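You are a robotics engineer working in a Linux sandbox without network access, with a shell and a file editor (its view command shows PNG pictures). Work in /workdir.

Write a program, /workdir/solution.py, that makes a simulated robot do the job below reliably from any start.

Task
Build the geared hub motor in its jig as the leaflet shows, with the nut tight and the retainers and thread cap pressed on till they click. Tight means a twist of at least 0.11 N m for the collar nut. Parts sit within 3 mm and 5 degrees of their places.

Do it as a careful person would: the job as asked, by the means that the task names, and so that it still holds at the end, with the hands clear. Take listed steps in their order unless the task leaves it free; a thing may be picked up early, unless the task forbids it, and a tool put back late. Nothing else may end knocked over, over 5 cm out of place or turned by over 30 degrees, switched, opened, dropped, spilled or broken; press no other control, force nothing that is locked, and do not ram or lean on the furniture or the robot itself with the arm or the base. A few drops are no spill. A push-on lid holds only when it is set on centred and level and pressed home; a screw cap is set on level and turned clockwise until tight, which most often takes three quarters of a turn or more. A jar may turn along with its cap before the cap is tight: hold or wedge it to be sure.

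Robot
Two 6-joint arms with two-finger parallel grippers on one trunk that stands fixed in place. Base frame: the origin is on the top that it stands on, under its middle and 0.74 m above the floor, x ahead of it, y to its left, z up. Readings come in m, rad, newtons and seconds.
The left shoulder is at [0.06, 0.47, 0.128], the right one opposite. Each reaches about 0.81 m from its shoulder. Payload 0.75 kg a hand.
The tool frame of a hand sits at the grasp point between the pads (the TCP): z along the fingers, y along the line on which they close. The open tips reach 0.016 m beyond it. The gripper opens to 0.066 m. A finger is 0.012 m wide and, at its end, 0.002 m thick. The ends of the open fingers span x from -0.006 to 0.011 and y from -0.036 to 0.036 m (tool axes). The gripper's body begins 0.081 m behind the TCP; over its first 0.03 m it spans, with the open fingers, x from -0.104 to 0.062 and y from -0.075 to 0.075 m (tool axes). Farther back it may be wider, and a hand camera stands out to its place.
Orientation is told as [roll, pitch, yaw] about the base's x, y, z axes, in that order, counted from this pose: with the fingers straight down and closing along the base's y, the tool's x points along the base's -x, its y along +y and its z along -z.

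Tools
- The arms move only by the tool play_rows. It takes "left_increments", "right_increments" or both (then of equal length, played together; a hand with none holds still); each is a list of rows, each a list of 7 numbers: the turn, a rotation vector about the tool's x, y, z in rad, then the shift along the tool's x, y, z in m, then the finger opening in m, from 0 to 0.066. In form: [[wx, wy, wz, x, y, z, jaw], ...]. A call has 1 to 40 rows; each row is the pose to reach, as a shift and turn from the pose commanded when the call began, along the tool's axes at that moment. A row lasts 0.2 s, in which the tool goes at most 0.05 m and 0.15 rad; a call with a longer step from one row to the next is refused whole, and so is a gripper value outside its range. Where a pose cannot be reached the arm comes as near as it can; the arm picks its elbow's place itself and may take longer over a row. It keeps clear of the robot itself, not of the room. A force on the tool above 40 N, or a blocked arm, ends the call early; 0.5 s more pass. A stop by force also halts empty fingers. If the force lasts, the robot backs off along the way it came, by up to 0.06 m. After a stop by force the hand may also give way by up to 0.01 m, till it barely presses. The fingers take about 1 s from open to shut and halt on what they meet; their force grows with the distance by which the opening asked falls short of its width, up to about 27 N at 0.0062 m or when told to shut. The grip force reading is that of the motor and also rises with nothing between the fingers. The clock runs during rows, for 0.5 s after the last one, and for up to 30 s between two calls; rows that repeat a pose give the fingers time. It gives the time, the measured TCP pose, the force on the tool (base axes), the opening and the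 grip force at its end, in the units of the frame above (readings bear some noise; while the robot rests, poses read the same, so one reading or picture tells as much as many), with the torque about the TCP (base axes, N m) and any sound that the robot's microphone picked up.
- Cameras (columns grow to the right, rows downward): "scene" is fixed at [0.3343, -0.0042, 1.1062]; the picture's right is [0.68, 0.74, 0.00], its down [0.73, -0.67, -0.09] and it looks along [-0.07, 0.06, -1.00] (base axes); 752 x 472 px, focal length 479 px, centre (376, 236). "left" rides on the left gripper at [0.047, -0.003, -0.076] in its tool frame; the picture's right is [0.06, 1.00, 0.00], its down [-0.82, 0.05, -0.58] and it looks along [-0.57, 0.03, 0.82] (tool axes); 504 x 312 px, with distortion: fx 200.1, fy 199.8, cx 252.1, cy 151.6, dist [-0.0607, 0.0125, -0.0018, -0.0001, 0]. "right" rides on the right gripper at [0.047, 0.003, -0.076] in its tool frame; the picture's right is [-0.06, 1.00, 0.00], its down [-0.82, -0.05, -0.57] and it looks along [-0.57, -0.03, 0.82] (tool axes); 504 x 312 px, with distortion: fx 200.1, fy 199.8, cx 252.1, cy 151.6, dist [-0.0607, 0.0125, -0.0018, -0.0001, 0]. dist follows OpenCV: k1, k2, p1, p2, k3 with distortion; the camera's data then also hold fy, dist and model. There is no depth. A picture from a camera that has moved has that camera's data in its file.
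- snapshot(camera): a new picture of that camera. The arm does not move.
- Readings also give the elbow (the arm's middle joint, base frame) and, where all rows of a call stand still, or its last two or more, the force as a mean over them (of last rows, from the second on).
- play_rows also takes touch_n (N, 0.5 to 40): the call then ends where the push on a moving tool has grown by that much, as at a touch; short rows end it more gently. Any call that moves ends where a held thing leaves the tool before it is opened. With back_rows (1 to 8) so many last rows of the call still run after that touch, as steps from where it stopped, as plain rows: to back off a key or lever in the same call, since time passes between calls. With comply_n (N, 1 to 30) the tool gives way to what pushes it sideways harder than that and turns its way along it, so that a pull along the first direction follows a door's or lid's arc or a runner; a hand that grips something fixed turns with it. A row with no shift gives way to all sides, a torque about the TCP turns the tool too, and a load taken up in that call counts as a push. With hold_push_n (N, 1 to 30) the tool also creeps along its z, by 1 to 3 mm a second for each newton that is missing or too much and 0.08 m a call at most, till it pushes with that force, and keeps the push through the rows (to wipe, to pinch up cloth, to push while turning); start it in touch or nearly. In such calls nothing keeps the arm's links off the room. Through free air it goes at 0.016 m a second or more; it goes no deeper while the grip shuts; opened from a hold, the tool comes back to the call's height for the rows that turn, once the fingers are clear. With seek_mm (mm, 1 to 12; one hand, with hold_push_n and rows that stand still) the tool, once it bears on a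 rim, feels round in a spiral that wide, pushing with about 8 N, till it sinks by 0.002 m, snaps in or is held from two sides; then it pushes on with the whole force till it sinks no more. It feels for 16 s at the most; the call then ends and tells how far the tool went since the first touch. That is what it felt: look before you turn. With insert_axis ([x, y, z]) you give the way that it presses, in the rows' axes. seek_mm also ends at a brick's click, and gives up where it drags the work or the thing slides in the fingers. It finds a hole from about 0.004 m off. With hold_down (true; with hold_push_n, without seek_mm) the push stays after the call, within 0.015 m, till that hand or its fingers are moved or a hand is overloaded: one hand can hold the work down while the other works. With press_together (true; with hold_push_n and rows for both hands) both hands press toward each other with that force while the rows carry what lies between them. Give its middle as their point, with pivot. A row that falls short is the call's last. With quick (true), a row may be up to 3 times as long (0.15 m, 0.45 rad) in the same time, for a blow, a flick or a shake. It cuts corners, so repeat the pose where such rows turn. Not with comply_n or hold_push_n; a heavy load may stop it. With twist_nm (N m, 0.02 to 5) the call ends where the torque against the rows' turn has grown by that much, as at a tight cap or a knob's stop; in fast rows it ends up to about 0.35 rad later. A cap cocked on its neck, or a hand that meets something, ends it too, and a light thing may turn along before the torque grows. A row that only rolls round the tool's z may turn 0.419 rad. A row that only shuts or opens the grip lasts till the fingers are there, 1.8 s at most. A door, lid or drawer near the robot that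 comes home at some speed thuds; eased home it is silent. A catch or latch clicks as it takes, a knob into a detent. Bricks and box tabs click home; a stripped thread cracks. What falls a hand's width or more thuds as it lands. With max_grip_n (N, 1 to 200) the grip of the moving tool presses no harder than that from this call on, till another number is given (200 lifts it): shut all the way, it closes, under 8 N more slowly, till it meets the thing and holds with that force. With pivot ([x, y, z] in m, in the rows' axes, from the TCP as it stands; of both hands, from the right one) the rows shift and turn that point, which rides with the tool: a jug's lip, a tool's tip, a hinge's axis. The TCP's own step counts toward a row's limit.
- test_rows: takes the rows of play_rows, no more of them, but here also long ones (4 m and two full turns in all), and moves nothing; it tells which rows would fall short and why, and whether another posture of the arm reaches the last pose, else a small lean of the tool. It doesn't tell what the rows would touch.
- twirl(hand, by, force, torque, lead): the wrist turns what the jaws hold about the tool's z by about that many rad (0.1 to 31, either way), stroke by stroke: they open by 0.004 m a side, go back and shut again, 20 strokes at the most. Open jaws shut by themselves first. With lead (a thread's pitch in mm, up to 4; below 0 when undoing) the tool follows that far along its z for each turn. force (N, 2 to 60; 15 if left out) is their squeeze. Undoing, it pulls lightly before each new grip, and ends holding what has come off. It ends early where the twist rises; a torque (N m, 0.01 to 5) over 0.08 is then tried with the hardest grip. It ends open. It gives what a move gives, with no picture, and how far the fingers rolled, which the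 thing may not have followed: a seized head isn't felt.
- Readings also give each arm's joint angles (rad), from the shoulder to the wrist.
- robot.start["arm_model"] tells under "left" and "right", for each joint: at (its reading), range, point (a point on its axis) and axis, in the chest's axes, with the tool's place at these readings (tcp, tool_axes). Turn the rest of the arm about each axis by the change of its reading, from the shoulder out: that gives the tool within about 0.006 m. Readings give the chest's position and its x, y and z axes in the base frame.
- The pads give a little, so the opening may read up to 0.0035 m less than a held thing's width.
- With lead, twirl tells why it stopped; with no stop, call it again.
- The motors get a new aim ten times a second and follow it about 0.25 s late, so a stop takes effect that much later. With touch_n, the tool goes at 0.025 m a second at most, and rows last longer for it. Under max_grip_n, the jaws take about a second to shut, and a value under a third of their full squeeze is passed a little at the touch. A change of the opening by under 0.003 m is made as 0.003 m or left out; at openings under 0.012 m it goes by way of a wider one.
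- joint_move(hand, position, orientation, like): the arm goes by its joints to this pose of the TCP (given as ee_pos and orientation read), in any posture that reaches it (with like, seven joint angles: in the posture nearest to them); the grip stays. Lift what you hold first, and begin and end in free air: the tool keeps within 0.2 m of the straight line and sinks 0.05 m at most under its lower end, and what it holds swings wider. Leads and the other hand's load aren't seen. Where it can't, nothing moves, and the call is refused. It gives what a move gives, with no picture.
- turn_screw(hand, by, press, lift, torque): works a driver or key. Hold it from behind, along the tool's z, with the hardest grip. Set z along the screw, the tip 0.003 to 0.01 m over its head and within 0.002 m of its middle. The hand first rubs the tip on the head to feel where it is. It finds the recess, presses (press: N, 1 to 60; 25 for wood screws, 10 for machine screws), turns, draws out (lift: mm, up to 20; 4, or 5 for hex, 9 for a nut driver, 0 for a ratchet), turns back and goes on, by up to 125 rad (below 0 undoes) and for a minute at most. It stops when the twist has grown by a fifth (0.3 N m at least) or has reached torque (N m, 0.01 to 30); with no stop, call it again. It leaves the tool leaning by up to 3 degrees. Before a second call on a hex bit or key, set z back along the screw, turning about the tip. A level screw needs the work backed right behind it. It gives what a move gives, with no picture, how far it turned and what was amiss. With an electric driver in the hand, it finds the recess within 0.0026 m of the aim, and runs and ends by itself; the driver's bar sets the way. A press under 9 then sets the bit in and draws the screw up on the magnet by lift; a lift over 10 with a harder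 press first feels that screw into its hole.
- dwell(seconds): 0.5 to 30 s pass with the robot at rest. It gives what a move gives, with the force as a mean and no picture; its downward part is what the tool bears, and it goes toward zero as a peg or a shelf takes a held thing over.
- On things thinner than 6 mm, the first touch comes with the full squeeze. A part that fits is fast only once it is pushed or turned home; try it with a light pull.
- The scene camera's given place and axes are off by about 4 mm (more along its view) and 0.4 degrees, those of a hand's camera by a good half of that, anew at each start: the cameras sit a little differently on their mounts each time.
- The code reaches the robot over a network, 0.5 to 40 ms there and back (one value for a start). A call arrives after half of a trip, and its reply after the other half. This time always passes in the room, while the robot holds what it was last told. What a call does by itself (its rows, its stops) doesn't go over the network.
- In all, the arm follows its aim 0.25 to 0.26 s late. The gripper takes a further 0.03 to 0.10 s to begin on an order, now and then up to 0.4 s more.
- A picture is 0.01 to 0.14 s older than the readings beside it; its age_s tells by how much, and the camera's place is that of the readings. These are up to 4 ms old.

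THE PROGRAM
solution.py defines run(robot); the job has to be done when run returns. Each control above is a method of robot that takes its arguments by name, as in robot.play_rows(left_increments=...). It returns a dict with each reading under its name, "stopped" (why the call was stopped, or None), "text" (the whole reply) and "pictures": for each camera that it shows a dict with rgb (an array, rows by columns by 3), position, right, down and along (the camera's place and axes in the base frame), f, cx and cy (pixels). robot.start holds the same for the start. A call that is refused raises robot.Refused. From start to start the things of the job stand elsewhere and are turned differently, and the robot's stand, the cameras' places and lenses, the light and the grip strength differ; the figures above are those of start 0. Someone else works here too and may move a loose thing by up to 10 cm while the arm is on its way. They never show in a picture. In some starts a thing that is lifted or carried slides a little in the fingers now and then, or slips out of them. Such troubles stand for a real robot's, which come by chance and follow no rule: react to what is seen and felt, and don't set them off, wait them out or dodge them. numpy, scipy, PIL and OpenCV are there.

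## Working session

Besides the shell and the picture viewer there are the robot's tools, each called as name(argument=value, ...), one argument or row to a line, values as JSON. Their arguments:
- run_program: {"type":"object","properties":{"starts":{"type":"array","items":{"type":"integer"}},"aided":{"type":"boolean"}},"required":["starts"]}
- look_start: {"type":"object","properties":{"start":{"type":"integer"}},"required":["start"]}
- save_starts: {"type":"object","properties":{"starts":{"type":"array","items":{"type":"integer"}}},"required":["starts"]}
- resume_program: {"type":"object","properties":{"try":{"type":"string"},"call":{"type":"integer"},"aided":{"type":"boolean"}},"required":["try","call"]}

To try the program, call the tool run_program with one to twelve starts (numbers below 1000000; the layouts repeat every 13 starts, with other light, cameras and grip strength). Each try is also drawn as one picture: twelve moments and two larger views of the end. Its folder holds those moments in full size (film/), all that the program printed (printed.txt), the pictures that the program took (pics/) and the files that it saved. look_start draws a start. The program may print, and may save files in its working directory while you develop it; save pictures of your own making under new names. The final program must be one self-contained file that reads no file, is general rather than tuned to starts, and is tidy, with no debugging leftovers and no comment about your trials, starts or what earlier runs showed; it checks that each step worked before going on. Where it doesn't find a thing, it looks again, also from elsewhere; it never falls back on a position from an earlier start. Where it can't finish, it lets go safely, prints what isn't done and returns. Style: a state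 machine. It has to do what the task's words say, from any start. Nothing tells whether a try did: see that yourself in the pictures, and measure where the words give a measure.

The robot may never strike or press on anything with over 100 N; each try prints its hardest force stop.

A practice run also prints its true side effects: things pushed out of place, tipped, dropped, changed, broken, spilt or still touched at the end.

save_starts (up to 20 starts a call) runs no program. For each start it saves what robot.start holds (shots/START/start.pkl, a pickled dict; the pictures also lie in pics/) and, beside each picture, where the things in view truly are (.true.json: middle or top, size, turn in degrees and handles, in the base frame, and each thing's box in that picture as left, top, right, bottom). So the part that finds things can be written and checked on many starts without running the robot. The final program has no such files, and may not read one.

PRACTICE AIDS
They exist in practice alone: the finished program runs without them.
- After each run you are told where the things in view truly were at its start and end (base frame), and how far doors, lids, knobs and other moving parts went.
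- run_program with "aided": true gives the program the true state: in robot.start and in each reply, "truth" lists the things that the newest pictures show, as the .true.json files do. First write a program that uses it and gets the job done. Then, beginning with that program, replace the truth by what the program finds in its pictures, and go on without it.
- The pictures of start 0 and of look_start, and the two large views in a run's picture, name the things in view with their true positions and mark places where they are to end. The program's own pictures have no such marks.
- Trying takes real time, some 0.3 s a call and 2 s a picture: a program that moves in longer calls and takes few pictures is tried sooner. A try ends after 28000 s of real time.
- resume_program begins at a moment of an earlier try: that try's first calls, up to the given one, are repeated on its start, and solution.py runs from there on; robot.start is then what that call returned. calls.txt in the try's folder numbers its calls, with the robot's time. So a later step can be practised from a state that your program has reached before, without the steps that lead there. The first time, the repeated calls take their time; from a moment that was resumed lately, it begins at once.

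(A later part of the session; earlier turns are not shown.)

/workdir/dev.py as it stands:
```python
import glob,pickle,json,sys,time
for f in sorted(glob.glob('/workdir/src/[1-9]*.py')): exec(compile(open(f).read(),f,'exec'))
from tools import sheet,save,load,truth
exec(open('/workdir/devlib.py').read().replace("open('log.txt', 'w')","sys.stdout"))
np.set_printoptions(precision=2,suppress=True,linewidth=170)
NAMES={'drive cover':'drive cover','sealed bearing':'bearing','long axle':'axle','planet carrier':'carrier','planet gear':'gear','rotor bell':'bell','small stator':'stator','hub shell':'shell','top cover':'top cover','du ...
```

```bash
cd /workdir && cat src/30_edges.py src/35_shapes.py src/37_find.py
```

```text
# ---------------------------------------------------------------- fitting outlines to pictures

EDGE_STEP = 0.25
EDGE_NOISE = 0.35


class Outline:
    """Points on a body's edges, their tangents, and the change of colour towards the tangent's right."""

    def __init__(self, points, tangents, contrasts):
        self.points = np.asarray(points, float)
        self.tangents = np.broadcast_to(tangents, self.points.shape)
        self.contrasts = np.broadcast_to(contrasts, self.points.shape)

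    def only(self, keep):
        return Outline(self.points[keep], self.tangents[keep], self.contrasts[keep])

    @staticmethod
    def join(outlines):
        return Outline(*(np.vstack([getattr(o, name) for o in outlines])
                         for name in ("points", "tangents", "contrasts")))

    def project(self, view, pose):
        """Pixels and unit normals in a view."""
        pixels = view.pixels(pose.apply(self.points))
        along = unit(view.pixels(pose.apply(self.points + 1e-5 * self.tangents)) - pixels + 1e-12)
        return pixels, np.c_[-along[:, 1], along[:, 0]]


def segment(start, end, count, contrast):
    start, end = np.asarray(start, float), np.asarray(end, float)
    return Outline(np.linspace(start, end, count), unit(end - start), contrast)


def expected_part(change, contrasts):
    """How much of a change of colour is the expected one; no contrast means that any will do."""
    return np.where(contrasts.any(-1), (change * contrasts).sum(-1), np.linalg.norm(change, axis=-1) / 3 ** 0.5)


def edge_strengths(view, pixels, normals, contrasts, reach):
    """Offsets along the normals and the strength of the expected edge at each."""
    offsets = np.arange(-reach - 0.75, reach + 0.76, EDGE_STEP)
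    lines = pixels[:, None] + offsets[:, None] * normals[:, None]
    aside = 0.8 * np.c_[normals[:, 1], -normals[:, 0]][:, None]
    colours = sum(sample(view.smooth(), lines + k * aside, cv2.INTER_CUBIC) for k in (-1, 0, 1)) / 3
    return offsets[2:-2], expected_part(colours[:, 4:] - colours[:, :-4], contrasts[:, None])


def find_edges(view, pixels, normals, contrasts, reach):
    """The best edge near each pixel and a weight for it."""
    offsets, strength = edge_strengths(view, pixels, normals, contrasts, reach)
    middle = strength[:, 1:-1]
    peaks = (middle >= strength[:, :-2]) & (middle > strength[:, 2:])
    merit = peaks * np.maximum(middle, 0) * np.exp(-0.7 * (offsets[1:-1] / reach) ** 2)
    rows, best = np.arange(len(pixels)), merit.argmax(1) + 1
    before, peak, after = (strength[rows, best + k] for k in (-1, 0, 1))
    shift = offsets[best] + EDGE_STEP * np.clip(0.5 * (before - after) / (before - 2 * peak + after - 1e-9), -1, 1)
    weight = (merit.max(1) > 0) * np.clip((peak - 3) / 9, 0, 1)
    return pixels + shift[:, None] * normals, weight


class Fit:
    """A body's pose fitted to edges. The columns of freedom are its likely steps away from the guess."""

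    def __init__(self, views, outline_of, guess, freedom, reaches=(3, 2, 1.5, 1.5), start=0.0):
        amounts = np.zeros(freedom.shape[1]) + start
        self.support, self.count = 0.0, 0
        for reach in reaches:
            pose = guess.moved(freedom @ amounts)
            seen = []
            for view in views:
                outline = outline_of(view, pose)
                if len(outline.points):
                    pixels, normals = outline.project(view, pose)
                    seen.append((view, outline.points, normals,
                                 *find_edges(view, pixels, normals, outline.contrasts, reach)))
            if not seen:
                break
            weight = np.concatenate([entry[4] for entry in seen])

            def misses(step):
                trial = guess.moved(freedom @ (amounts + step))
                return np.concatenate([((view.pixels(trial.apply(points)) - found) * normals).sum(1)
                                       for view, points, normals, found, _ in seen])

            miss, J = slopes(misses, len(amounts), 1e-3)
            step = np.zeros(len(amounts))
            for scale in np.geomspace(reach, 0.3 * reach, 5):
                trust = weight / (1 + ((miss + J @ step) / scale) ** 2) ** 2 / EDGE_NOISE ** 2 / 4
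                normal = J.T @ (J * trust[:, None]) + np.eye(len(amounts))
                step = -np.linalg.solve(normal, J.T @ (trust * miss) + amounts)
            amounts = amounts + step
            self.count = len(miss)
            self.support = np.mean(weight * (np.abs(miss + J @ step) < 0.6))
        self.pose = guess.moved(freedom @ amounts)
        self.merit = self.support - 0.006 * amounts @ amounts


def edge_merits(views, outline_of, guess, steps):
    """For each step away from the guess, how well the outline then lies on edges."""
    turns = Rotation.from_rotvec(steps[:, 3:]).as_matrix() @ guess.R
    merits = [np.zeros((len(steps), 1))]
    for view in views:
        outline = outline_of(view, guess)
        outline = outline.only(slice(None, None, len(outline.points) // 120 + 1))
        if len(outline.points):
            pixels, ahead = (view.pixels(points @ turns.transpose(0, 2, 1) + (guess.p + steps[:, None, :3]))
                             for points in (outline.points, outline.points + 1e-4 * outline.tangents))
            along, slope = unit(ahead - pixels + 1e-12), sample(view.gradient(), pixels)
            change = slope[..., 3:] * along[..., :1] - slope[..., :3] * along[..., 1:]
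            merits.append(np.tanh(expected_part(change, outline.contrasts) / 10))
    return np.hstack(merits).mean(1)


def best_fit(views, outline_of, guesses, freedom, tries=600):
    """The best of the fits that begin at the most promising ones of many poses round the guesses."""
    amounts = np.random.default_rng(0).normal(0, 1.2, (tries, freedom.shape[1])) * (np.arange(tries) > 0)[:, None]
    merits = np.array([edge_merits(views, outline_of, guess, amounts @ freedom.T) for guess in guesses])
    merits -= 0.006 * (amounts ** 2).sum(1)
    fits = []
    for _ in range(4):
        n, best = np.unravel_index(merits.argmax(), merits.shape)
        fits.append(Fit(views, outline_of, guesses[n], freedom, (2.5, 1.5, 1.5), amounts[best]))
        merits[n, np.linalg.norm(amounts - amounts[best], axis=1) < 0.5] = -np.inf
    return max(fits, key=lambda fit: fit.merit)


def freedom(shift, twist=(0, 0, 0), axes=np.eye(3), lever=(0, 0, 0)):
    """Likely shifts along and turns about the given axes, as steps of a pose that lies a lever off the pivot."""
    steps = np.kron(np.eye(2), axes) * np.r_[shift, twist]
    steps[:3] += np.cross(steps[3:].T, lever).T
    return steps[:, steps.any(0)]


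FINGER_EDGES = np.array([[[14.22, 12.04, -8], [9.89, 3.34, 13]],
                         [[7, 0, 15.9], [1.5, 0, 15.7]],
                         [[-1.34, 0.23, 13], [-13.44, 3.57, -20]]]) * MM


FINGER_BLOCKS = np.array([[[9.3, 0, 16], [9.3, 2.2, 16], [0, 0, 16], [0, 2.2, 16],
                           [20, 5, -40], [20, 24, -40], [-22, 5, -42], [-22, 24, -42]],
                          [[24, 6, -37], [24, 25, -37], [27, 7, -50], [27, 26, -50],
                           [18, 7, -68], [18, 27, -68], [-24, 6, -56], [-24, 26, -56]]]) * MM


def cover_fingers(view, hand, width):
    """Mark the pixels that the fingers hide."""
    for block in FINGER_BLOCKS:
        for side in (-1, 1):
            corners = (block + [0, width / 2, 0]) * [1, side, 1]
            points = np.linspace(corners[:, None], corners, 8).reshape(-1, 3)
            pixels = np.clip(view.pixels(hand.apply(points)), -900, 1400)
            cv2.fillConvexPoly(view.covered, cv2.convexHull(np.int32(np.rint(pixels))), 1)
    view.covered = cv2.dilate(view.covered, np.ones((5, 5), np.uint8))


def finger_outline(width):
    edges = []
    for side in (-1, 1):
        for ends, count in zip(FINGER_EDGES, (20, 8, 24)):
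            start, end = ((ends + [0, width / 2, 0]) * [1, side, 1])[::side]
            edges.append(segment(start, end, count, [0, 1, 0]))
    return Outline.join(edges)


def find_fingers(views, mount, width):
    """The hand's pose in its camera's axes, from the open fingers' outline in the mean of some views."""
    mean = copy.copy(views[0])
    mean.rgb = np.mean([view.rgb for view in views], 0)
    mean.pose = Pose(CAMERA_ON_HAND + [0, mount.p[1], 0], mount.R)
    outline = finger_outline(width)
    fit = Fit([mean], lambda view, pose: outline, Pose(), freedom([3 * MM] * 3, [0.3 * DEG] * 3), (14, 7, 3, 1.5, 1.5))
    return mean.pose.inverse() @ fit.pose, fit.support


# ---------------------------------------------------------------- the parts' shapes (mm, from the middle of the underside)

ANY = np.zeros(3)
LIGHT = np.array([1, 1, 1]) / 3
PALE = np.array([0.6, 0, 0.4])
RED = np.array([0.7, -0.5, -0.2])
YELLOW = np.array([0.6, 0.1, -0.7])
BLUE = np.array([-0.2, -0.5, 0.7])


def circle(radius, z, inside, centre=(0, 0)):
    """A level circle; inside is the colour that grows across it towards its middle."""
    angles = np.linspace(0, 2 * np.pi, 8 if radius < 2 else 24 if radius < 6.5 else 48 if radius < 25 else 90, endpoint=False)
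    out = np.c_[np.cos(angles), np.sin(angles), 0 * angles]
    return Outline((radius * out + [*centre, z]) * MM, np.cross(UP, out), -inside)


def polygon(sides, across, z, inside):
    """A level regular polygon with one flat facing y."""
    corners = [heading((2 * n - 1) * np.pi / sides + np.pi / 2) * across / 2 / np.cos(np.pi / sides) + UP * z
               for n in range(sides + 1)]
    return Outline.join([segment((0.85 * a + 0.15 * b) * MM, (0.15 * a + 0.85 * b) * MM, 7 + int(across / 10), -inside)
                         for a, b in zip(corners, corners[1:])])


class Shape:
    """Tubes (bore, radius, bottom, top) that make up a body, its edges, and flanks and rims that show only as a silhouette."""

    def __init__(self, tubes, edges, flanks=(), rims=()):
        self.tubes = np.array(tubes, float) * MM
        self.edges, self.flanks, self.rims = Outline.join(edges), flanks, rims
        self.radius, self.height = self.tubes[:, 1].max(), self.tubes[:, 3].max()

    def hides(self, points, eye):
        """Which of the points lie behind the body; all in the body's own axes."""
        bore, radius, bottom, top = (self.tubes + np.array([1, -1, 1, -1]) * 0.2 * MM).T[..., None]
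        way = unit(eye - points) + 1e-9
        first, last = np.maximum(np.sort([(z - points[:, 2]) / way[:, 2] for z in (bottom, top)], 0), 0.7 * MM)
        nearest = np.clip(-(points * way)[:, :2].sum(1) / (way[:, :2] ** 2).sum(1), first, last)
        r = np.linalg.norm(points[:, :2] + np.array([nearest, first, last])[..., None] * way[:, :2], axis=-1)
        return ((last > first) & (r[0] < radius) & (r.max(0) > bore)).any(0)

    def outline(self, view, pose):
        eye = pose.local(view.pose.p)
        pieces = [self.edges] + [rim.only(((eye - rim.points) * rim.points)[:, :2].sum(1) < 0) for rim in self.rims]
        for radius, bottom, top, inside, *centre in self.flanks:
            middle = np.array([*(centre or (0, 0)), 0]) * MM
            gap = (eye - middle)[:2]
            if np.linalg.norm(gap) > 2 * radius * MM:
                for side in (-1, 1):
                    foot = middle + radius * MM * heading(
                        np.arctan2(gap[1], gap[0]) + side * np.arccos(radius * MM / np.linalg.norm(gap)))
                    ends = [foot + UP * bottom * MM, foot + UP * top * MM][::side]
                    pieces.append(segment(*ends, int(np.clip((top - bottom) / 1.5, 4, 30)), -inside))
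        outline = Outline.join(pieces)
        outline = outline.only(view.sees(pose.apply(outline.points)))
        return outline.only(~self.hides(outline.points, eye))


PIN_CIRCLE, PIN_TOP = 30.0, 29.0
PINS = [PIN_CIRCLE * heading(n * 120 * DEG)[:2] for n in range(3)]

SHAPES = {
    "jig": Shape([(48, 65.4, 32, 40), (57.4, 65.4, 40, 44), (0, 13.5, 8, 38)],
                 [circle(48, 39.9, -YELLOW), circle(48, 32, -YELLOW), circle(65.4, 43.6, YELLOW), circle(65.4, 32.2, YELLOW),
                  polygon(4, 27.8, 38.3, LIGHT), polygon(4, 14.7, 38.3, -LIGHT), polygon(4, 151, 7, -LIGHT)]),
    "drive cover": Shape([(9, 57, 0, 5), (9, 50.8, 5, 9.8), (16.1, 20.5, 9.8, 18)],
                         [circle(56.8, 4.8, PALE), circle(9.1, 9.8, -PALE), circle(20.6, 17.8, ANY)]),
    "bearing": Shape([(6.2, 16, 0, 10)],
                     [circle(9.3, 9.8, -RED), circle(12.9, 9.8, RED), circle(15.3, 9.8, PALE)]),
    "axle": Shape([(0, 6, 0, 186), (0, 8.5, 48, 51)],
                  [circle(8.4, 50.7, -LIGHT), circle(8.4, 48.3, -LIGHT), circle(4.4, 186, ANY)],
                  [(5.9, 30, 45, ANY), (5.9, 55, 105, ANY), (5.9, 107, 157, ANY), (5.9, 160, 183, ANY)]),
    "carrier": Shape([(6.1, 42, 0, 10), (6.1, 8, 10, 38)],
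                     [circle(42, 9.1, ANY), circle(18.9, 10, -LIGHT), circle(20.6, 10, LIGHT), circle(6.1, 37.8, -LIGHT)]
                     + [circle(3.7, PIN_TOP - 1, LIGHT, pin) for pin in PINS],
                     [(3.8, 13, 26, ANY, *pin) for pin in PINS]),
    "gear": Shape([(4, 17, 0, 12)],
                  [circle(7.1, 12, LIGHT), circle(9.4, 12, -LIGHT), circle(5.1, 12, -LIGHT), circle(17.4, 12, PALE)]),
    "retainer": Shape([(0, 7, 0.7, 8.3), (0, 6, 0, 9)],
                      [circle(5.8, 9.3, ANY), circle(6.7, 0.7, RED)], [(7, 1, 8, RED)], [circle(6.9, 8.4, RED)]),
    "bell": Shape([(8.8, 14, 0, 22), (8.8, 45, 22, 25), (36, 42, 26, 49), (42, 45, 26, 50)],
                  [circle(41.2, 50.1, -YELLOW), circle(38.8, 49.3, -LIGHT), circle(8, 25.2, -YELLOW)], rims=[circle(44.4, 50.7, YELLOW)]),
    "stator": Shape([(6.1, 37, 5, 20), (6.1, 13, 0, 36.5)],
                    [circle(12.8, 36.4, LIGHT), circle(6.2, 37.6, -LIGHT), circle(37.2, 4.9, -LIGHT)], rims=[circle(37.1, 20.5, -LIGHT)]),
    "shell": Shape([(52, 57, 0, 91), (57, 67, 79, 82), (57, 67, 9, 12), (48.5, 52, 27, 42)],
                   [circle(66.85, 81, -LIGHT), circle(66.85, 10, -LIGHT), circle(56.8, 90.8, LIGHT), circle(52.2, 91, -LIGHT),
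                    circle(51.5, 1.5, LIGHT), circle(48.4, 26.5, -LIGHT)]
                   + [circle(1.3, 82, LIGHT, 62 * heading(n * 20 * DEG)[:2]) for n in range(18)], [(57, 16, 74, -LIGHT)]),
    "top cover": Shape([(13.7, 57, 0, 5), (16, 20.5, 6, 15.5)],
                       [circle(57.1, 5, BLUE), circle(17.5, 15.7, -LIGHT), circle(14, 0.5, ANY)]),
    "seal": Shape([(6, 18, 0.5, 8)], [circle(17.9, 0.9, -LIGHT), circle(6, 1.5, LIGHT)], [(18, 1, 8, -LIGHT)], [circle(17.9, 8.5, -LIGHT)]),
    "spacer": Shape([(6.2, 10, 0, 14)],
                    [circle(9.8, 13.8, YELLOW), circle(6.5, 13.6, -YELLOW)], [(10, 1, 12, YELLOW)]),
    "washer": Shape([(6.9, 15, 0, 4)],
                    [circle(14.8, 3.8, ANY), circle(7, 3.9, -LIGHT)]),
    "nut": Shape([(5.5, 12, 0, 2.5), (5.5, 10.5, 2.5, 13.5)],
                 [polygon(6, 20.6, 13.5, PALE), polygon(6, 10.8, 13.5, -PALE)]),
    "cap": Shape([(0, 9, 0.5, 13.4), (0, 8, 0, 14)],
                 [circle(7.9, 14.2, ANY), circle(8.8, 0.5, YELLOW)], [(9, 1, 13, YELLOW)], [circle(8.9, 13.4, YELLOW)]),
}


# ---------------------------------------------------------------- finding things by their colours

BENCH_COLOUR = np.array([0.61, 1.0, 0.765])
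SEARCH_PITCH = 1.5 * MM
TINTS = ("bench", "pale", "dark", "black", "red", "copper", "yellow", "blue")

# For each thing: the height of its top face, and rings (radius, tint) on and around that face; in mm.
LOOKS = {
    "jig": (42, [(28, "black"), (54, "yellow"), (61, "yellow"), (11, "pale")]),
    "shell": (82, [(54, "black"), (59, "black"), (64, "black"), (80, "bench")]),
    "bell": (27, [(17, "yellow"), (26, "yellow"), (35, "yellow")]),
    "drive cover": (8, [(5, "dark"), (26, "pale"), (42, "pale"), (54, "pale"), (63, "bench")]),
    "top cover": (8, [(28, "blue"), (42, "blue"), (53, "blue"), (63, "bench")]),
    "carrier": (8, [(15, "pale"), (26, "pale"), (38, "pale"), (47, "bench")]),
    "stator": (20, [(17, "dark"), (25, "copper"), (30, "copper"), (46, "bench")]),
    "washer on stand": (-6, [(8, "pale"), (15, "pale"), (21, "pale"), (38, "bench")]),
    "gear": (12, [(2, "dark"), (12, "pale"), (15, "pale"), (23, "bench")]),
    "bearing": (8, [(3, "dark"), (11, "red"), (21, "bench")]),
    "seal": (8, [(9, "black"), (12, "black"), (15, "black"), (24, "bench")]),
    "washer": (4, [(4, "not pale"), (9, "pale"), (13, "pale"), (19, "bench")]),
    "nut": (12, [(2, "dark"), (8, "pale"), (18, "bench")]),
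    "spacer": (12, [(2, "dark"), (8, "yellow"), (16, "bench")]),
    "cap": (12, [(2, "not dark"), (2, "yellow"), (6.5, "yellow"), (15, "bench")]),
    "retainer": (8, [(1.5, "red"), (4.5, "red"), (12, "bench")]),
}


def ramp(value, low, high):
    return np.clip((value - low) / (high - low), 0, 1)


def tints_of(view):
    """How much each pixel has of each tint, with the bench top as the reference for light and colour cast."""
    colour = view.smooth() * (BENCH_COLOUR / view.bench_colour).astype(np.float32)
    light = colour.max(-1)
    r, g, b = np.moveaxis(colour / (light[..., None] + 1e-3), -1, 0)
    dark = ramp(light, 0.8, 0.55)
    return np.stack([ramp(g - r, 0.1, 0.25) * ramp(g - b, 0, 0.12),
                     ramp(np.minimum(r, b), 0.68, 0.82) * ramp(g, 0.8, 0.88) * ramp(light, 0.55, 0.8),
                     dark,
                     dark * ramp(g - r, 0.25, 0.12) * ramp(b, 0.55, 0.75),
                     ramp(r - g, 0.1, 0.28) * ramp(g - b, 0.25, 0.15) * ramp(light, 0.5, 0.8),
                     ramp(r - g, 0.15, 0.35) * ramp(g - b, 0.05, 0.15),
                     ramp(g - b, 0.12, 0.3) * ramp(r - g, -0.18, -0.05) * ramp(r - g, 0.42, 0.32) * ramp(light, 0.4, 0.65),
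                     ramp(b - r, 0.25, 0.45) * ramp(b - g, 0.05, 0.2)], -1)


class TintMap:
    """The tints that some views show at each place of a part of the bench, on any level."""

    def __init__(self, views, low=BENCH_LOW, high=BENCH_HIGH):
        self.views, self.low, self.high, self.levels = views, low, high, {}

    def level(self, z):
        if z not in self.levels:
            grid = level_grid(self.low, self.high, SEARCH_PITCH, z * MM).astype(np.float32)
            total, weights = np.zeros(grid.shape[:2] + (len(TINTS),), np.float32), np.zeros(grid.shape[:2], np.float32)
            for view in self.views:
                above = view.pose.p[2] - z * MM
                first, last = (np.clip((view.pose.p[:2] + side * 1.5 * above - self.low) / SEARCH_PITCH, 0, None).astype(int)
                               for side in (-1, 1))
                window = slice(first[0], last[0]), slice(first[1], last[1])
                points = grid[window]
                if points.size:
                    distance = np.linalg.norm(points - view.pose.p, axis=-1)
                    weight = view.sees(points) * (above / distance) ** 6 * (0.2 / distance) ** 2
                    tints = tints_of(view)
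                    total[window] += weight[..., None] * sample(tints, view.pixels(points))
                    weights[window] += weight
            self.levels[z] = total / (weights[..., None] + 1e-9), (weights > 0).astype(np.float32)
        return self.levels[z]

    def likeness(self, look, base):
        """For each place, how well the rings of a thing's look match there, from 0 to 1."""
        top, rings = LOOKS[look]
        tints, seen = self.level(top + base)
        logs = []
        for radius, name in rings:
            tint = tints[..., TINTS.index(name.split()[-1])]
            steps = np.arange(-int(radius / 1.5) - 1, int(radius / 1.5) + 2) * SEARCH_PITCH / MM
            ring = ramp(np.abs(np.hypot(steps[:, None], steps) - radius), 1.5, 0).astype(np.float32)
            share, known = (cv2.filter2D(image, -1, ring / ring.sum(), borderType=cv2.BORDER_CONSTANT)
                            for image in (seen - tint if name.startswith("not") else tint, seen))
            logs.append(np.log(np.clip(share / np.maximum(known, 0.5), 0.01, 0.8) / 0.8 * (0.9 + 0.1 * share)))
        return np.exp(0.5 * np.min(logs, 0) + 0.5 * np.mean(logs, 0))

    def places(self, look, base, count):
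        """The most likely places of a thing that rests at some height, with their likeness."""
        likeness = cv2.GaussianBlur(self.likeness(look, base), (0, 0), 0.8)
        found = []
        for _ in range(count):
            row, column = np.unravel_index(likeness.argmax(), likeness.shape)
            found.append((at_height(self.low + SEARCH_PITCH * np.array([row, column]), base * MM), likeness[row, column]))
            cv2.circle(likeness, (int(column), int(row)), int(LOOKS[look][1][-1][0] / 1.5), 0, -1)
        return found

    def palest_way(self, centre, near, far, z):
        """The heading in which a strip that leads away from a point is palest."""
        angles = np.arange(360) * DEG
        strips = [[centre + distance * heading(angle) + aside * heading(angle + np.pi / 2) for distance in np.linspace(near, far, 12)
                   for aside in (-0.024, -0.018, 0.018, 0.024)] for angle in angles]
        cells = (np.array(strips)[..., :2] - self.low) / SEARCH_PITCH
        pale = sample(self.level(z)[0][..., TINTS.index("pale")].copy(), cells[..., ::-1]).mean(1)
        return angles[np.argmax(sum(np.roll(pale, n) for n in range(-5, 6)))]
```

```bash
cd /workdir && cat exp/trace.py lg.py t41.py rf.py tf.py | head -260; ls runs/048_start23 | head -50; du -sh runs; df -h /workdir | tail -1
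```

```text
# ---- development harness: logging, tiles, checkpoints
NAMES={'drive cover':'drive cover','sealed bearing':'bearing','long axle':'axle','planet carrier':'carrier','planet gear':'gear','rotor bell':'bell','small stator':'stator','hub shell':'shell','top cover':'top cover','dust seal':'seal','brass spacer':'spacer','thick washer':'washer','gear retainer':'retainer','collar nut':'nut','thread cap':'cap'}
class T: moves=[]; B=None; map=None; shots={}; events=[]; t0=time.time(); fits=[]; last=None
def to_map(p):
    if T.map is None: return np.array(p,float)
    return T.map.apply(p)
def truth_of(view,kind,near):
    c=[t for t in getattr(view,'truth',None) or [] if NAMES.get(t['name'])==kind]
    if not c: return None
    return min(c,key=lambda t:np.linalg.norm(to_map(t['centre'])-near))
_snap=Arm.snapshot
def snapshot(self):
    v=_snap(self); v.truth=self.robot.rec[-1][2].get('truth'); v.n=self.robot.n; T.last=v; return v
Arm.snapshot=snapshot
_locate=BenchMap.locate
def locate(self,view):
    before=view.pose; r=_locate(self,view)
    log('    look',view.hand,'#%d'%view.n,'n%d'%r[0],'jump',view.pose.minus(before)[:3]*1000,'left',view.pose.minus(self.models[view.hand].true_camera(view.q))[:3]*1000); return r
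BenchMap.locate=locate
_outline_of=Cell.outline_of
def outline_of(self,*parts):
    f=_outline_of(self,*parts); f.kind=parts[0].kind; return f
Cell.outline_of=outline_of
_best=best_fit
def best_fit(views,outline_of,guesses,loose,tries=600):
    fit=_best(views,outline_of,guesses,loose,tries); B=T.B
    if B.state in (State.SURVEY,) or not views: return fit
    kind=getattr(outline_of,'kind',None) or [k for k,s in SHAPES.items() if s is outline_of.__self__][0]
    sh=SHAPES[kind]; c=fit.pose.apply(UP*sh.height/2); t=truth_of(views[-1],kind,c); g=min(guesses,key=lambda g:np.linalg.norm(fit.pose.minus(g)*[1,1,1,.01,.01,.01])); d=fit.pose.minus(g)
    log('    fit',kind,'s%.2f'%fit.support,'n%d'%fit.count,'at',np.round(fit.pose.p*1000,1),'d',np.round(d[:3]*1000,1),np.round(d[3:]/DEG,1),'tilt %.1f'%(tilt_of(fit.pose)/DEG),'' if t is None else 'ERR %s tilt %s'%(np.round((c-to_map(t['centre']))*1000,1),t['tilt']))
    T.fits.append(dict(step=B.done,state=B.state.name,kind=kind,pose=fit.pose,guess=g,support=fit.support,views=[v.n for v in views],truth=t and dict(t,centre=to_map(t['centre'])),tries=tries,hand=views[0].pose@B.cell.arms[views[0].hand].model.fingers))
    for v in views:
        if v.n not in T.shots:
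            w=slim(v); w.rgb=cv2.imencode('.png',v.rgb,[cv2.IMWRITE_PNG_COMPRESSION,1])[1]; w.covered=cv2.imencode('.png',v.covered)[1]; w.stains=w.looks=None; T.shots[v.n]=w
    return fit
_play=Arm.play
def play(self,aims,**k):
    n=len(self.sounds); q0,a0=self.q,self.aim
    try: _play(self,aims,**k)
    finally:
        B=T.B; txt=''
        T.moves.append(dict(n=self.robot.n,hand=self.hand,q0=q0,a0=a0,aims=np.array(aims[-12:]),q=self.q,F=self.force,T=self.torque,state=B.state.name,step=B.done,held=len(self.load)>0,slack=self.slack.state.copy(),by=sys._getframe(1).f_code.co_name+'/'+sys._getframe(2).f_code.co_name))
        if B.plan is not None and B.plan.arm is self and B.state.name in ('GRASP','ALIGN','INSERT','RELEASE','PRESS','TIGHTEN','RECOVER'):
            if B.part.status is Status.HELD: h=B.carried(); txt='part %s tilt %.1f'%(np.round(B.plan.seat.pose.local(h.p)*[1e3,1e3,0]+[0,0,h.p[2]*1e3],1),tilt_of(B.plan.seat.pose.inverse()@h)/DEG)
            else: p=self.pose.apply(TIP); txt='tip %s'%np.round((p-at_height(B.part.pose.p,0))*1e3,1)
            log('      %d'%self.robot.n,txt,'F',self.force,'T %.2f'%self.torque[2],'w %.1f'%(self.width*1e3),self.sounds[n:] or '')
        elif self.sounds[n:]: log('      heard',self.sounds[n:])
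Arm.play=play
def short(e):
    e=str(e)
    for k,v in (('passed its limit','FORCE'),('left the tool','SLIP'),('blocked','BLOCK'),('fell short','SHORT'),('no free way','NOWAY')):
        if k in e: return v
    return e[-22:].replace(' ','_')
def wrapped(name):
    f=getattr(Builder,name)
    def g(self):
        if name=='choose' and self.visits[State.CHOOSE]==1: checkpoint(self); save_shots()
        log(name.upper(),self.done,STEPS[min(self.done,len(STEPS)-1)].kind,'call',self.robot.n,'t %.0f'%self.robot.rec[-1][2].get('time_s',0) if self.robot.rec else '','real %.0f'%(time.time()-T.t0))
        try: r=f(self)
        except (Setback,self.robot.Refused) as e:
            log('  SETBACK',e); T.events.append('%d%s:%s'%(self.done,name[:4],short(e))); raise
        if name=='survey': after_survey(self)
        if name=='choose' and r is State.REACH:
            p=self.plan; a=p.arm.stance(p.grasp); b=p.arm.stance(p.hand(p.seat.pose.p[2])); log('  plan',p.arm.hand,'to',p.seat.step.base,'m%.1f'%p.merit,'at',np.round(p.part.pose.p*1e3),'lean %.0f twist %.0f -> %.0f'%(a[5]/DEG,a[3]/DEG,b[3]/DEG))
        if r is State.SEARCH and name!='choose' or (name=='insert' and r is not State.RELEASE) or name in('search','set_aside') or (name=='press' and self.visits[State.PRESS]>1) or (name=='reach' and r is State.CHOOSE) or (name=='check' and r is State.CHECK): T.events.append('%d%s'%(self.done,name[:4]))
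        if name=='check' and r is State.CHOOSE and self.plan is not None: T.events.append('%dASTRAY'%self.done); log('  ASTRAY')
        if name=='choose' and r is State.REACH and self.plan.seat.step.base=='bench': T.events.append('%ddetour'%self.done)
        if name=='search': log('  missing',self.cell.missing(),'truth',[(t['name'],t['centre'],t['tilt']) for t in (T.last.truth or []) if NAMES.get(t['name'])==self.step.kind])
        return r
    setattr(Builder,name,g)
for _s in State:
    if _s is not State.FINISH: wrapped(_s.name.lower())
def after_survey(B):
    tr={}
    for name,k,o in B.robot.rec:
        for t in o.get('truth') or []: tr[t['name'],round(t['centre'][0],2),round(t['centre'][1],2)]=t
    log('  parts',[(p.kind,*np.round(p.pose.p[:2]*1e3).astype(int).tolist()) for p in B.cell.parts],'missing',B.cell.missing())
    pairs=[(t['centre'][:2],p.pose.p[:2]) for t in tr.values() for p in B.cell.having(NAMES.get(t['name'])) if np.linalg.norm(p.pose.p[:2]-t['centre'][:2])<.018 and p.kind not in('axle','shell')]
    if len(pairs)>4:
        a,b=np.array(pairs).transpose(1,0,2); ca,cb=a.mean(0),b.mean(0); a0,b0=a-ca,b-cb; ang=np.arctan2((a0[:,0]*b0[:,1]-a0[:,1]*b0[:,0]).sum(),(a0*b0).sum()); R=turn(UP*ang); sc=np.linalg.norm(b0)/np.linalg.norm(a0); R[:2]*=sc
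        T.map=Pose(np.r_[cb,0]-R@np.r_[ca,0],R); log('  map',T.map.p*1e3,ang/DEG,'scale %.4f'%sc,'rms',np.std(T.map.apply(np.c_[a,0*a[:,0]])[:,:2]-b)*1e3)
def slim(v):
    v=copy.copy(v); v.blurred=None; return v
def checkpoint(B):
    full=B.cell.bench.views; B.cell.bench.views=[slim(v) for v in full]
    for v in B.cell.bench.views: v.rgb=v.covered=None; v.looks=v.looks.astype(np.float32)
    dump('ck%02d.pkl'%B.done,(B,B.robot.n,T.map)); B.cell.bench.views=full
def save_shots():
    dump('fits.pkl',(T.fits,T.shots)); dump('moves.pkl',T.moves)
RESUME=None; UNTIL=99; EXPERIMENT=None
def run(robot):
    robot=Spy(robot)
    try:
        if RESUME:
            B,robot.n,T.map=undump(RESUME,robot); B.visits[State.CHOOSE]=0
            for a in B.cell.arms.values(): assert np.abs(np.array(robot.start[a.hand+'_ee_pos'])-a.read.p).max()<.004,'replay diverged'
        else: B=Builder(robot)
        T.B=B; del STEPS[UNTIL:]; (EXPERIMENT or Builder.run)(B)
    except Exception:
        import traceback; print(traceback.format_exc()[-500:]); log(traceback.format_exc())
    save_shots(); print('calls',robot.n,'real %.0f cpu %.0f mem %d'%(time.time()-T.t0,time.process_time(),__import__('resource').getrusage(0).ru_maxrss/1000),' '.join(k+('x%d'%n if n>1 else '') for k,n in ((k,len(list(g))) for k,g in itertools.groupby(T.events)))[-300:])
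# python lg.py RUN step [maxlines] : log of one step without look lines
import sys,re
run,step=sys.argv[1:3]; a=int(sys.argv[3]) if len(sys.argv)>3 else 0; n=int(sys.argv[4]) if len(sys.argv)>4 else 60; out=[]; cur=None
for l in open('runs/%s/log.txt'%run):
    m=re.match(r'([A-Z_]+) (\d+) ',l)
    if m: cur=m.group(2); l=re.sub(r' t \d+ real.*','',l)
    if cur==step and not l.startswith('    look'): out.append(re.sub(r'\[ ','[',re.sub(r' +',' ',l.strip().replace('the commanded pose is now the measured one','').replace('(the readings are from after the stop)','')))[:170])
print(len(out),'lines'); print('\n'.join(out[a:a+n]))
# python t41.py RUN step : one line per insertion/press with the check that follows
import sys,re,glob
for run in sorted(glob.glob('runs/%s*/log.txt'%sys.argv[1])):
    cur=None; out=[]; st=None; ins=[]; held=''; fits=[]
    L=open(run).read().splitlines()+['END 99 x']
    for l in L:
        m=re.match(r'([A-Z_]+) (\d+) ',l)
        if m:
            if cur==sys.argv[2]:
                if st=='ALIGN' and fits: held=fits[0]
                if st=='INSERT' and ins: out.append('\n  held %s ins %s'%(held,ins[-1]))
                if st=='PRESS' and ins: out.append('P'+ins[-1])
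                if st=='CHECK' and fits: out.append('-> '+(fits[-1] if float(fits[-1][1:5])>float(fits[-2][1:5])+.08 else fits[-2]))
            st,cur=m.groups(); ins=[]; fits=[]; continue
        m=re.search(r'plan (\w)\w+ to (\w+).*lean (\S+) twist \S+ -> (\S+)',l)
        if m and cur==sys.argv[2] and m.group(2)!='bench': out.append('<%s %s tw%s>'%(m.group(1),m.group(3),m.group(4)))
        m=re.search(r'\d+ (part|tip) \[(.*?)\].* F \[(.*?)\]',l)
        if m and (st!='PRESS' or float(m.group(3).split()[2])>12): ins.append('(%s F%.0f)'%(','.join(m.group(2).split()),float(m.group(3).split()[2])))
        m=re.search(r'fit ([a-z ]+?) (s\S+) .* at \[(.*?)\].*tilt (\S+) (ERR \[(.*)\] tilt (\d+))?',l+' ')
        if m and m.group(1) not in('axle','carrier') or m and sys.argv[2] in '23': fits.append('%s z%s t%s/%s'%(m.group(2),m.group(3).split()[2],m.group(4),m.group(7)))
    print(run[14:16],' '.join(out))
# python rf.py kind RUNGLOB[,RUNGLOB] [show=STATE,STATE] [n=12] [fix=1]: bundle-adjust a shape's centred circles with the true poses as priors
import sys; args=sys.argv[1:]; sys.argv=['x','']
from tf import *
opt=dict(a.split('=') for a in args[2:]); kind=args[0].replace('_',' '); sh=SHAPES[kind]; G=[]
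for r in sorted(x for g in args[1].split(',') for x in glob.glob('runs/'+g)):
    F,V=undump(r+'/fits.pkl'); seen=set(); per={}
    for f in F:
        t=f['truth']
        if f['kind']!=kind or t is None or f['tries']>1000 or f['state']=='SEARCH' or f['views'][0] in seen: continue
        if STEPS[f['step']].kind!=kind or np.linalg.norm(t['centre']-f['pose'].apply(UP*sh.height/2))>.008: continue
        seen.add(f['views'][0]); st={'GRASP':'HELD','CARRY':'HELD','ALIGN':'HELD'}.get(f['state'],f['state']); per[st]=per.get(st,0)+1
        if per[st]>int(opt.get('per',3)): continue
        vs=[V[n] for n in f['views']]
        for v in vs:
            if v.rgb.ndim<3: v.rgb=cv2.imdecode(v.rgb,1); v.covered=cv2.imdecode(v.covered,0)
        R=f['pose'].R if t['tilt'] else upright(UP,yaw_of(f['pose'])).R
        p=t['centre']-R[:,2]*t['size'][2]/2; known=f['pose'].p[2] if st=='REACH' else STEPS[f['step']].seat*MM
        if st!='HELD' and abs(p[2]-known)<.0011: p[2]=known
        G.append(dict(views=vs,pose=Pose(p,R),st=st,tilt=t['tilt'],fit=f['pose'],run=r[-2:],half=t['size'][2]/2,sig=[.6,.6,.15 if st!='HELD' else .4]+[.2+.7*min(t['tilt'],4)]*2))
E=Outline.join([sh.edges,*sh.rims]); isrim=np.arange(len(E.points))>=len(sh.edges.points); key=np.round(np.c_[np.hypot(*E.points[:,:2].T),E.points[:,2]]*1e3,2); u,inv,cnt=np.unique(key,axis=0,return_inverse=True,return_counts=True); inv=inv.ravel()
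circ=[i for i in range(len(u)) if cnt[i]>=24]; n=2*len(circ); x=np.zeros(n+5*len(G)); sig=np.r_[[1e-3 if 'fix' in opt else 1.5]*n,np.ravel([g['sig'] for g in G])]
def posed(g,d):
    c=g['pose'].apply(UP*g['half']); R=turn(np.r_[d[3:],0]*DEG)@g['pose'].R; return Pose(c+d[:3]*MM-R[:,2]*g['half'],R)
for reach in (5,4,3,2,1.5,1.5):
    A=[];b=[];w=[];tag=[];col=[]
    for gi,g in enumerate(G):
        d0=x[n+5*gi:n+5*gi+5]; P=posed(g,d0); g['adj']=P
        for v in g['views']:
            eye=P.local(v.pose.p)
            for ci,c in enumerate(circ):
                o=E.only(inv==c); o=o.only(~(isrim[inv==c]&(((eye-o.points)*o.points)[:,:2].sum(1)>0))&v.sees(P.apply(o.points))&~sh.hides(o.points,eye))
                if g['st']=='CHECK' and kind=='stator': o=o.only(~SHAPES['bell'].hides(o.points+UP*.0275,eye+UP*.0275))
                if not len(o.points): continue
                out=unit(o.points*[1,1,0]); o=Outline(o.points+(out*x[2*ci]+UP*x[2*ci+1])*MM,o.tangents,o.contrasts); px,nm=o.project(v,P); fd,wt=find_edges(v,px,nm,o.contrasts,reach)
                J=np.zeros((len(px),len(x))); W=P.apply(o.points); d=lambda W2:((v.pixels(W2)-px)*nm).sum(1)*100
                J[:,2*ci]=d(W+out@P.R.T*1e-5); J[:,2*ci+1]=d(W+P.R[:,2]*1e-5)
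                for k in range(5): J[:,n+5*gi+k]=d(posed(g,d0+.01*np.eye(5)[k]).apply(o.points))
                near=((eye-o.points)*o.points)[:,:2].sum(1)>0
                A.append(J); b.append(((fd-px)*nm).sum(1)); w.append(wt); tag+=[(ci,int(k),('REACH','HELD','CHECK').index(g['st'])) for k in near]
                col.append((sample(v.smooth(),(px-nm)[None])-sample(v.smooth(),(px+nm)[None]))[0])
    A=np.vstack(A); b=np.concatenate(b); w=np.concatenate(w); s=np.zeros(len(x)); tag=np.array(tag); col=np.vstack(col)
    for sc in np.geomspace(reach,.3*reach,4):
        t=w/(1+((b-A@s)/sc)**2)**2/.5; s=np.linalg.solve(A.T@(A*t[:,None])+np.diag(sig**-2.),A.T@(t*b)-x/sig**2)
    x+=s; res=b-A@s
print(kind,len(G),'groups; held tilts true/adj',[(g['tilt'],round(tilt_of(g['adj'])/DEG)) for g in G if g['st']=='HELD'][:14])
for ci,c in enumerate(circ):
    txt=''
    for k,name in enumerate(('far','near')):
        m=(tag[:,0]==ci)&(tag[:,1]==k)
        if m.sum()>9: txt+=' | %s n%d in %s inward %s'%(name,m.sum(),'/'.join('%.2f'%np.mean((w*(abs(res)<.6))[m&(tag[:,2]==j)]) if (m&(tag[:,2]==j)).any() else '-' for j in range(3)),np.median(col[m],0).astype(int))
    print('  ',u[c],'->',np.round(u[c]+x[2*ci:2*ci+2],1),txt)
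if 'show' in opt:
    ims=[]
    for st in opt['show'].split(','):
        vs=[(g,v) for g in G if g['st']==st for v in g['views']]; k=int(opt.get('n',4))
        for g,v in [vs[i] for i in np.unique(np.linspace(0,len(vs)-1,k).astype(int))]:
            im=overlay(v,sh,g['adj'],int(opt.get('size',380)),float(opt.get('pad',1.15))); cv2.putText(im,'%s %d %s t%d'%(g['run'],v.n,st,g['tilt']),(3,14),0,.45,(0,255,0),1); ims.append(im)
    sheet(ims,'v/tf.png',4,1)
# python tf.py RUN filter... : tiles of fits (filter: step=8 state=CHECK kind=retainer pad=3 max=12)
from dev import *
run=sys.argv[1]; opt=dict(a.split('=') for a in sys.argv[2:])
def loadfits(run):
    F,V=undump('runs/%s/fits.pkl'%run)
    for v in V.values(): v.rgb=cv2.imdecode(v.rgb,1); v.covered=cv2.imdecode(v.covered,0); v.blurred=None
    return F,V
if __name__=='__main__':
    F,V=loadfits(run); ims=[]
    for f in F:
        if all(str(f[k]) in opt[k].split(',') for k in ('step','state','kind') if k in opt) and int(opt.get('from',0))<=f['views'][0]<=int(opt.get('to',1e9)):
            for n in f['views']:
                im=overlay(V[n],SHAPES[f['kind']],f['pose'],int(opt.get('size',300)),float(opt.get('pad',1.5)))
                cv2.putText(im,'%d %s %s s%.2f'%(n,f['state'][:5],f['kind'],f['support']),(3,14),0,.45,(0,255,0),1); ims.append(im)
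    print(len(ims)); sheet(ims[:int(opt.get('max',16))],'v/tf.png',int(opt.get('cols',4)),1)
calls.txt
ck00.pkl
ck01.pkl
ck02.pkl
ck03.pkl
ck04.pkl
ck05.pkl
ck06.pkl
ck07.pkl
ck08.pkl
ck09.pkl
ck10.pkl
ck11.pkl
ck12.pkl
ck13.pkl
ck14.pkl
ck15.pkl
ck16.pkl
ck17.pkl
film
film.png
fits.pkl
log.txt
moves.pkl
pics
printed.txt
solution.py
4.2G	runs
/dev/vda        252G  6.4G   75G   8% /
```

```bash
cd /workdir && python lg.py 048_start26 15 0 110
```

```text
367 lines
CHOOSE 15 seal call 672
plan left to axle m3.6 at [201. 343. 0.] lean -0 twist -3 -> 1
REACH 15 seal call 672
fit seal s0.94 n69 at [201.3 343.5 0. ] d [-0.1 0.1 0. ] [0. 0. 0.] tilt 0.0 ERR [-0.3 0. -1. ] tilt 0
GRASP 15 seal call 675
676 tip [-0. -0.5 13.8] F [0.2 0.6 1.8] T 0.02 w 50.1
677 tip [0.4 -0.4 0.9] F [1. -0.9 2.4] T 0.00 w 50.1
678 tip [-0.1 0.6 -0.3] F [1.9 -0.7 0.5] T -0.02 w 34.2
fit seal s0.59 n49 at [201.5 343.7 0. ] d [0.2 0.2 0. ] [0. 0. 0.] tilt 0.0 ERR [-0.1 0.2 -1. ] tilt 0
680 tip [-0.3 -0.1 39.6] F [-0.1 -0.5 -3.2] T -0.03 w 34.2
CARRY 15 seal call 680
fit seal s0.85 n48 at [201.4 343. 39.5] d [0.1 -0.2 -0.3] [0. 0.2 -0. ] tilt 0.3 ERR [-0.2 0.5 -1.5] tilt 0
fit seal s1.00 n50 at [202.1 342.4 37.9] d [0.8 -0.8 -1.9] [-3.2 -3.2 0. ] tilt 4.6 ERR [0.3 0.1 -3.1] tilt 0
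ALIGN 15 seal call 682
fit seal s1.00 n50 at [167.1 43. 215.9] d [0. -0. -0.1] [-0.2 -0.1 0. ] tilt 0.5 ERR [0.8 -0.4 -2.1] tilt 4
fit seal s1.00 n50 at [167.1 42.9 215.8] d [0. -0.1 -0.2] [-0.6 -0.2 0. ] tilt 0.9 ERR [0.8 -0.4 -2.2] tilt 4
684 part [0.3 -0.4 201.4] tilt 0.2 F [0. -0.8 1.9] T -0.01 w 34.2
INSERT 15 seal call 684
685 part [1.2 0.2 200.9] tilt 0.2 F [1.5 -5.6 0.8] T -0.01 w 34.2
686 part [1.3 -0.2 200.9] tilt 0.1 F [0.3 -3.8 1.5] T -0.04 w 34.2
687 part [1.2 -0.2 199.1] tilt 0.2 F [1.2 -4.3 1.7] T 0.02 w 34.2
688 part [1.1 -0.1 197.8] tilt 0.1 F [1.1 -5.2 2.4] T -0.01 w 34.2
689 part [0.8 -0.3 196.7] tilt 0.1 F [0.5 -5.3 1. ] T 0.04 w 34.2
690 part [0.9 -0.7 195.2] tilt 0.2 F [1.9 -6.7 0.9] T 0.00 w 34.2
691 part [0.9 -0.8 195. ] tilt 0.1 F [2. -6.1 2.2] T -0.03 w 34.2
692 part [0.9 -0.8 195. ] tilt 0.1 F [1.9 -5.5 2.8] T -0.01 w 34.2
693 part [1.5 -0.3 195. ] tilt 0.3 F [0.1 -2.6 1. ] T 0.00 w 34.2
694 part [1.6 -0.1 194.9] tilt 0.2 F [2.2 -4.7 5.2] T 0.01 w 34.2
RELEASE 15 seal call 694
695 tip [-0.5 2.3 197.3] F [0.6 -1.4 -1.6] T 0.03 w 34.2
696 tip [-0.6 3.3 197.1] F [0.5 -1.1 -1.6] T 0.01 w 50.4
697 tip [0.2 -0.4 212. ] F [-1.7 6.2 -3.4] T 0.00 w 50.4
CHECK 15 seal call 697
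fit axle s0.40 n68 at [167.4 39.2 12. ] d [-0.1 0. 0. ] [-0.1 -0.2 -0. ] tilt 0.1 ERR [0. 0. -0.] tilt 0
fit seal s0.79 n120 at [168.1 41.5 195.3] d [0.8 1.8 0.4] [-1.1 0.3 -0. ] tilt 1.2 ERR [0.8 0.1 -0.7] tilt 7
fit seal s0.95 n133 at [167.9 41.2 195.4] d [-0.1 -0.2 0.1] [-4.6 1.6 0. ] tilt 6.1 ERR [0.8 0.2 -0.7] tilt 7
ASTRAY
CHOOSE 15 seal call 701
plan left to bench m3.5 at [168. 41. 195.] lean -0 twist 1 -> -3
REACH 15 seal call 701
fit seal s0.90 n63 at [168. 41.2 195.5] d [0. -0.1 0.2] [0.1 -0.2 0. ] tilt 5.9 ERR [0.8 0.2 -0.5] tilt 7
GRASP 15 seal call 704
705 tip [-0.3 -0. 211.1] F [0.9 -4.9 2.6] T -0.02 w 50.1
706 tip [-0.2 -0.1 199.8] F [1.5 -4.9 1.9] T 0.00 w 50.1
707 tip [0.1 -0.6 195. ] F [-0.2 1.7 0.5] T -0.03 w 50.1
708 tip [0.5 0.8 194.8] F [1.2 -4.5 0.1] T -0.03 w 50.1
709 tip [0.8 0.1 197.6] F [1.5 -5.9 0.7] T 0.02 w 50.1
710 tip [-0.3 1.4 197.4] F [0.6 -2.8 -0.2] T 0.02 w 34.2
fit seal s0.88 n43 at [167.9 40.9 194.8] d [-0. -0.3 -0.8] [0.1 -0.6 0. ] tilt 5.6 ERR [0.7 -0.1 -1.3] tilt 7
712 tip [0.2 1.8 237.3] F [-1.1 5.2 -2.5] T 0.01 w 34.5
CARRY 15 seal call 712
fit seal s0.91 n53 at [168.4 41.1 234.6] d [-0.1 -0.2 -0.2] [-0.8 -0.1 -0.1] tilt 6.6 ERR [0.1 -0.8 -1.5] tilt 7
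fit seal s0.98 n49 at [168.5 41. 234.2] d [-0. -0.4 -0.5] [-3.5 -0.8 -0. ] tilt 9.1 ERR [0.2 -0.8 -1.8] tilt 7
ALIGN 15 seal call 715
fit seal s0.93 n49 at [201.7 344. 11.4] d [0. -0. -0.1] [-0.8 -0.9 -0.1] tilt 1.0 ERR [0. -0.5 -1.6] tilt 0
fit seal s0.95 n49 at [201.8 343.9 11.1] d [0.1 -0.1 -0.3] [-2.3 -2.3 -0.2] tilt 3.1 ERR [0. -0.5 -1.9] tilt 0
717 part [1. -1.2 3.7] tilt 0.2 F [-1.8 2.1 0.2] T -0.04 w 34.5
718 part [0.8 -0.4 4. ] tilt 0.3 F [-0.7 0.3 -1.8] T -0.03 w 34.5
719 part [0.2 -0.4 4. ] tilt 0.3 F [-1. 2. 0.] T -0.03 w 34.5
INSERT 15 seal call 719
720 part [-1.5 1.4 1.7] tilt 0.4 F [-0.1 -0.1 1.5] T 0.03 w 34.5
721 part [-3.2 3.4 -0.4] tilt 0.5 F [0.2 0. 1.8] T 0.05 w 34.5
RELEASE 15 seal call 721
722 tip [-1.9 1.5 2. ] F [2.3 -2.1 0.1] T -0.01 w 34.5
723 tip [-2.4 1.9 1.8] F [1.1 -0.8 0. ] T -0.02 w 50.4
724 tip [2.4 -1.8 14.8] F [0.5 -0.9 -1.8] T -0.03 w 50.4
CHOOSE 15 seal call 724
plan left to axle m3.6 at [198. 347. 0.] lean -0 twist -34 -> 1
REACH 15 seal call 724
fit seal s0.90 n69 at [196.8 347.9 0. ] d [-1.2 0.9 0. ] [0. 0. 0.] tilt 0.0 ERR [0.2 0.4 -1. ] tilt 0
GRASP 15 seal call 727
728 tip [-0.1 -0.3 14.7] F [-0.2 -0.1 2.4] T 0.00 w 50.4
729 tip [-0.4 0.2 1.4] F [0.7 -0.3 2.3] T 0.01 w 50.4
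730 tip [-0.7 0.9 0.2] F [1.9 -1.9 2.3] T -0.02 w 34.8
fit seal s0.65 n49 at [196.3 347.7 0. ] d [-0.5 -0.2 0. ] [0. 0. 0.] tilt 0.0 ERR [-0.2 0.2 -1. ] tilt 0
732 tip [-0.1 1.6 40.4] F [0.6 -0.4 -2.4] T -0.03 w 34.8
CARRY 15 seal call 732
fit seal s0.87 n47 at [196.5 347.8 40. ] d [0. -0.1 -0.3] [0.6 0.2 0. ] tilt 0.9 ERR [-0.1 0.3 -1. ] tilt 0
fit seal s1.00 n51 at [196.7 347. 38.6] d [0.3 -0.9 -1.8] [-3.2 -0.8 0. ] tilt 3.0 ERR [0.1 -0.2 -2.4] tilt 0
ALIGN 15 seal call 734
fit seal s0.96 n51 at [167.7 43.2 214.1] d [0. -0. -0.1] [-0.2 -0. 0. ] tilt 0.6 ERR [0.4 -0.1 -1.9] tilt 3
fit seal s0.96 n51 at [167.7 43.2 214. ] d [0. -0.1 -0.2] [-0.6 -0.1 0. ] tilt 1.1 ERR [0.4 -0.2 -2. ] tilt 3
736 part [-0.1 -0.5 201.6] tilt 0.3 F [0.1 0.3 1.4] T 0.01 w 34.8
INSERT 15 seal call 736
737 part [1.3 0.4 200. ] tilt 0.2 F [0.9 -7.1 2.6] T 0.00 w 34.8
738 part [1. 0.3 199.9] tilt 0.1 F [1.6 -5.3 1. ] T -0.02 w 34.8
739 part [1. 0.3 199.9] tilt 0.1 F [1. -4.4 0.8] T -0.02 w 34.8
740 part [0.4 0.1 199.3] tilt 0.1 F [1.3 -4.7 1. ] T 0.03 w 34.8
741 part [0.8 0.5 197.7] tilt 0.1 F [1.4 -4.2 1.4] T 0.01 w 34.8
742 part [0.3 0.2 196. ] tilt 0.1 F [0.4 -4.3 1.9] T 0.02 w 34.8
743 part [0.6 0.5 195.2] tilt 0.1 F [1.1 -6.1 1.3] T 0.03 w 34.8
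744 part [1.9 1.1 195.4] tilt 0.0 F [0.2 0.6 -2.3] T 0.00 w 34.5
745 part [1.9 1.1 195.4] tilt 0.0 F [0.3 0.2 -1.7] T 0.00 w 34.5
746 part [1.4 1. 195.4] tilt 0.1 F [0.7 -3.4 1.4] T 0.00 w 34.5
747 part [1.6 0.9 195.4] tilt 0.1 F [0.6 1.4 -0.6] T -0.02 w 34.8
748 part [1.8 1. 195.1] tilt 0.0 F [-0.4 1.1 3.2] T -0.01 w 34.8
RELEASE 15 seal call 748
749 tip [-0.6 2.5 197.2] F [0.6 -5.7 1. ] T 0.04 w 34.8
750 tip [-0.9 2.3 198.1] F [1.2 -5.7 2.2] T 0.00 w 49.8
751 tip [-0.1 0.1 212.4] F [-0.8 5.7 -2.7] T 0.03 w 49.8
CHECK 15 seal call 751
fit axle s0.49 n63 at [167.4 39.2 12. ] d [-0. 0. 0.] [0.1 0.2 -0. ] tilt 0.2 ERR [0.4 -0.1 -0. ] tilt 0
fit seal s0.76 n121 at [166.7 41.2 195.2] d [-1.2 1.8 0.1] [-1.1 -0.5 0. ] tilt 1.2 ERR [0.4 -0.1 -0.8] tilt 11
fit seal s0.98 n128 at [166.9 40.7 194.9] d [0.2 -0.5 -0.3] [-6.3 -4.4 -0. ] tilt 8.9 ERR [0.3 -0.2 -1.1] tilt 11
ASTRAY
CHOOSE 15 seal call 755
plan left to bench m3.5 at [167. 41. 195.] lean -0 twist 1 -> -34
REACH 15 seal call 755
fit seal s0.81 n64 at [166.8 40.8 195.3] d [-0.1 0.1 0.4] [-0.4 0.1 -0. ] tilt 9.1 ERR [0.2 -0.1 -0.8] tilt 11
GRASP 15 seal call 758
```

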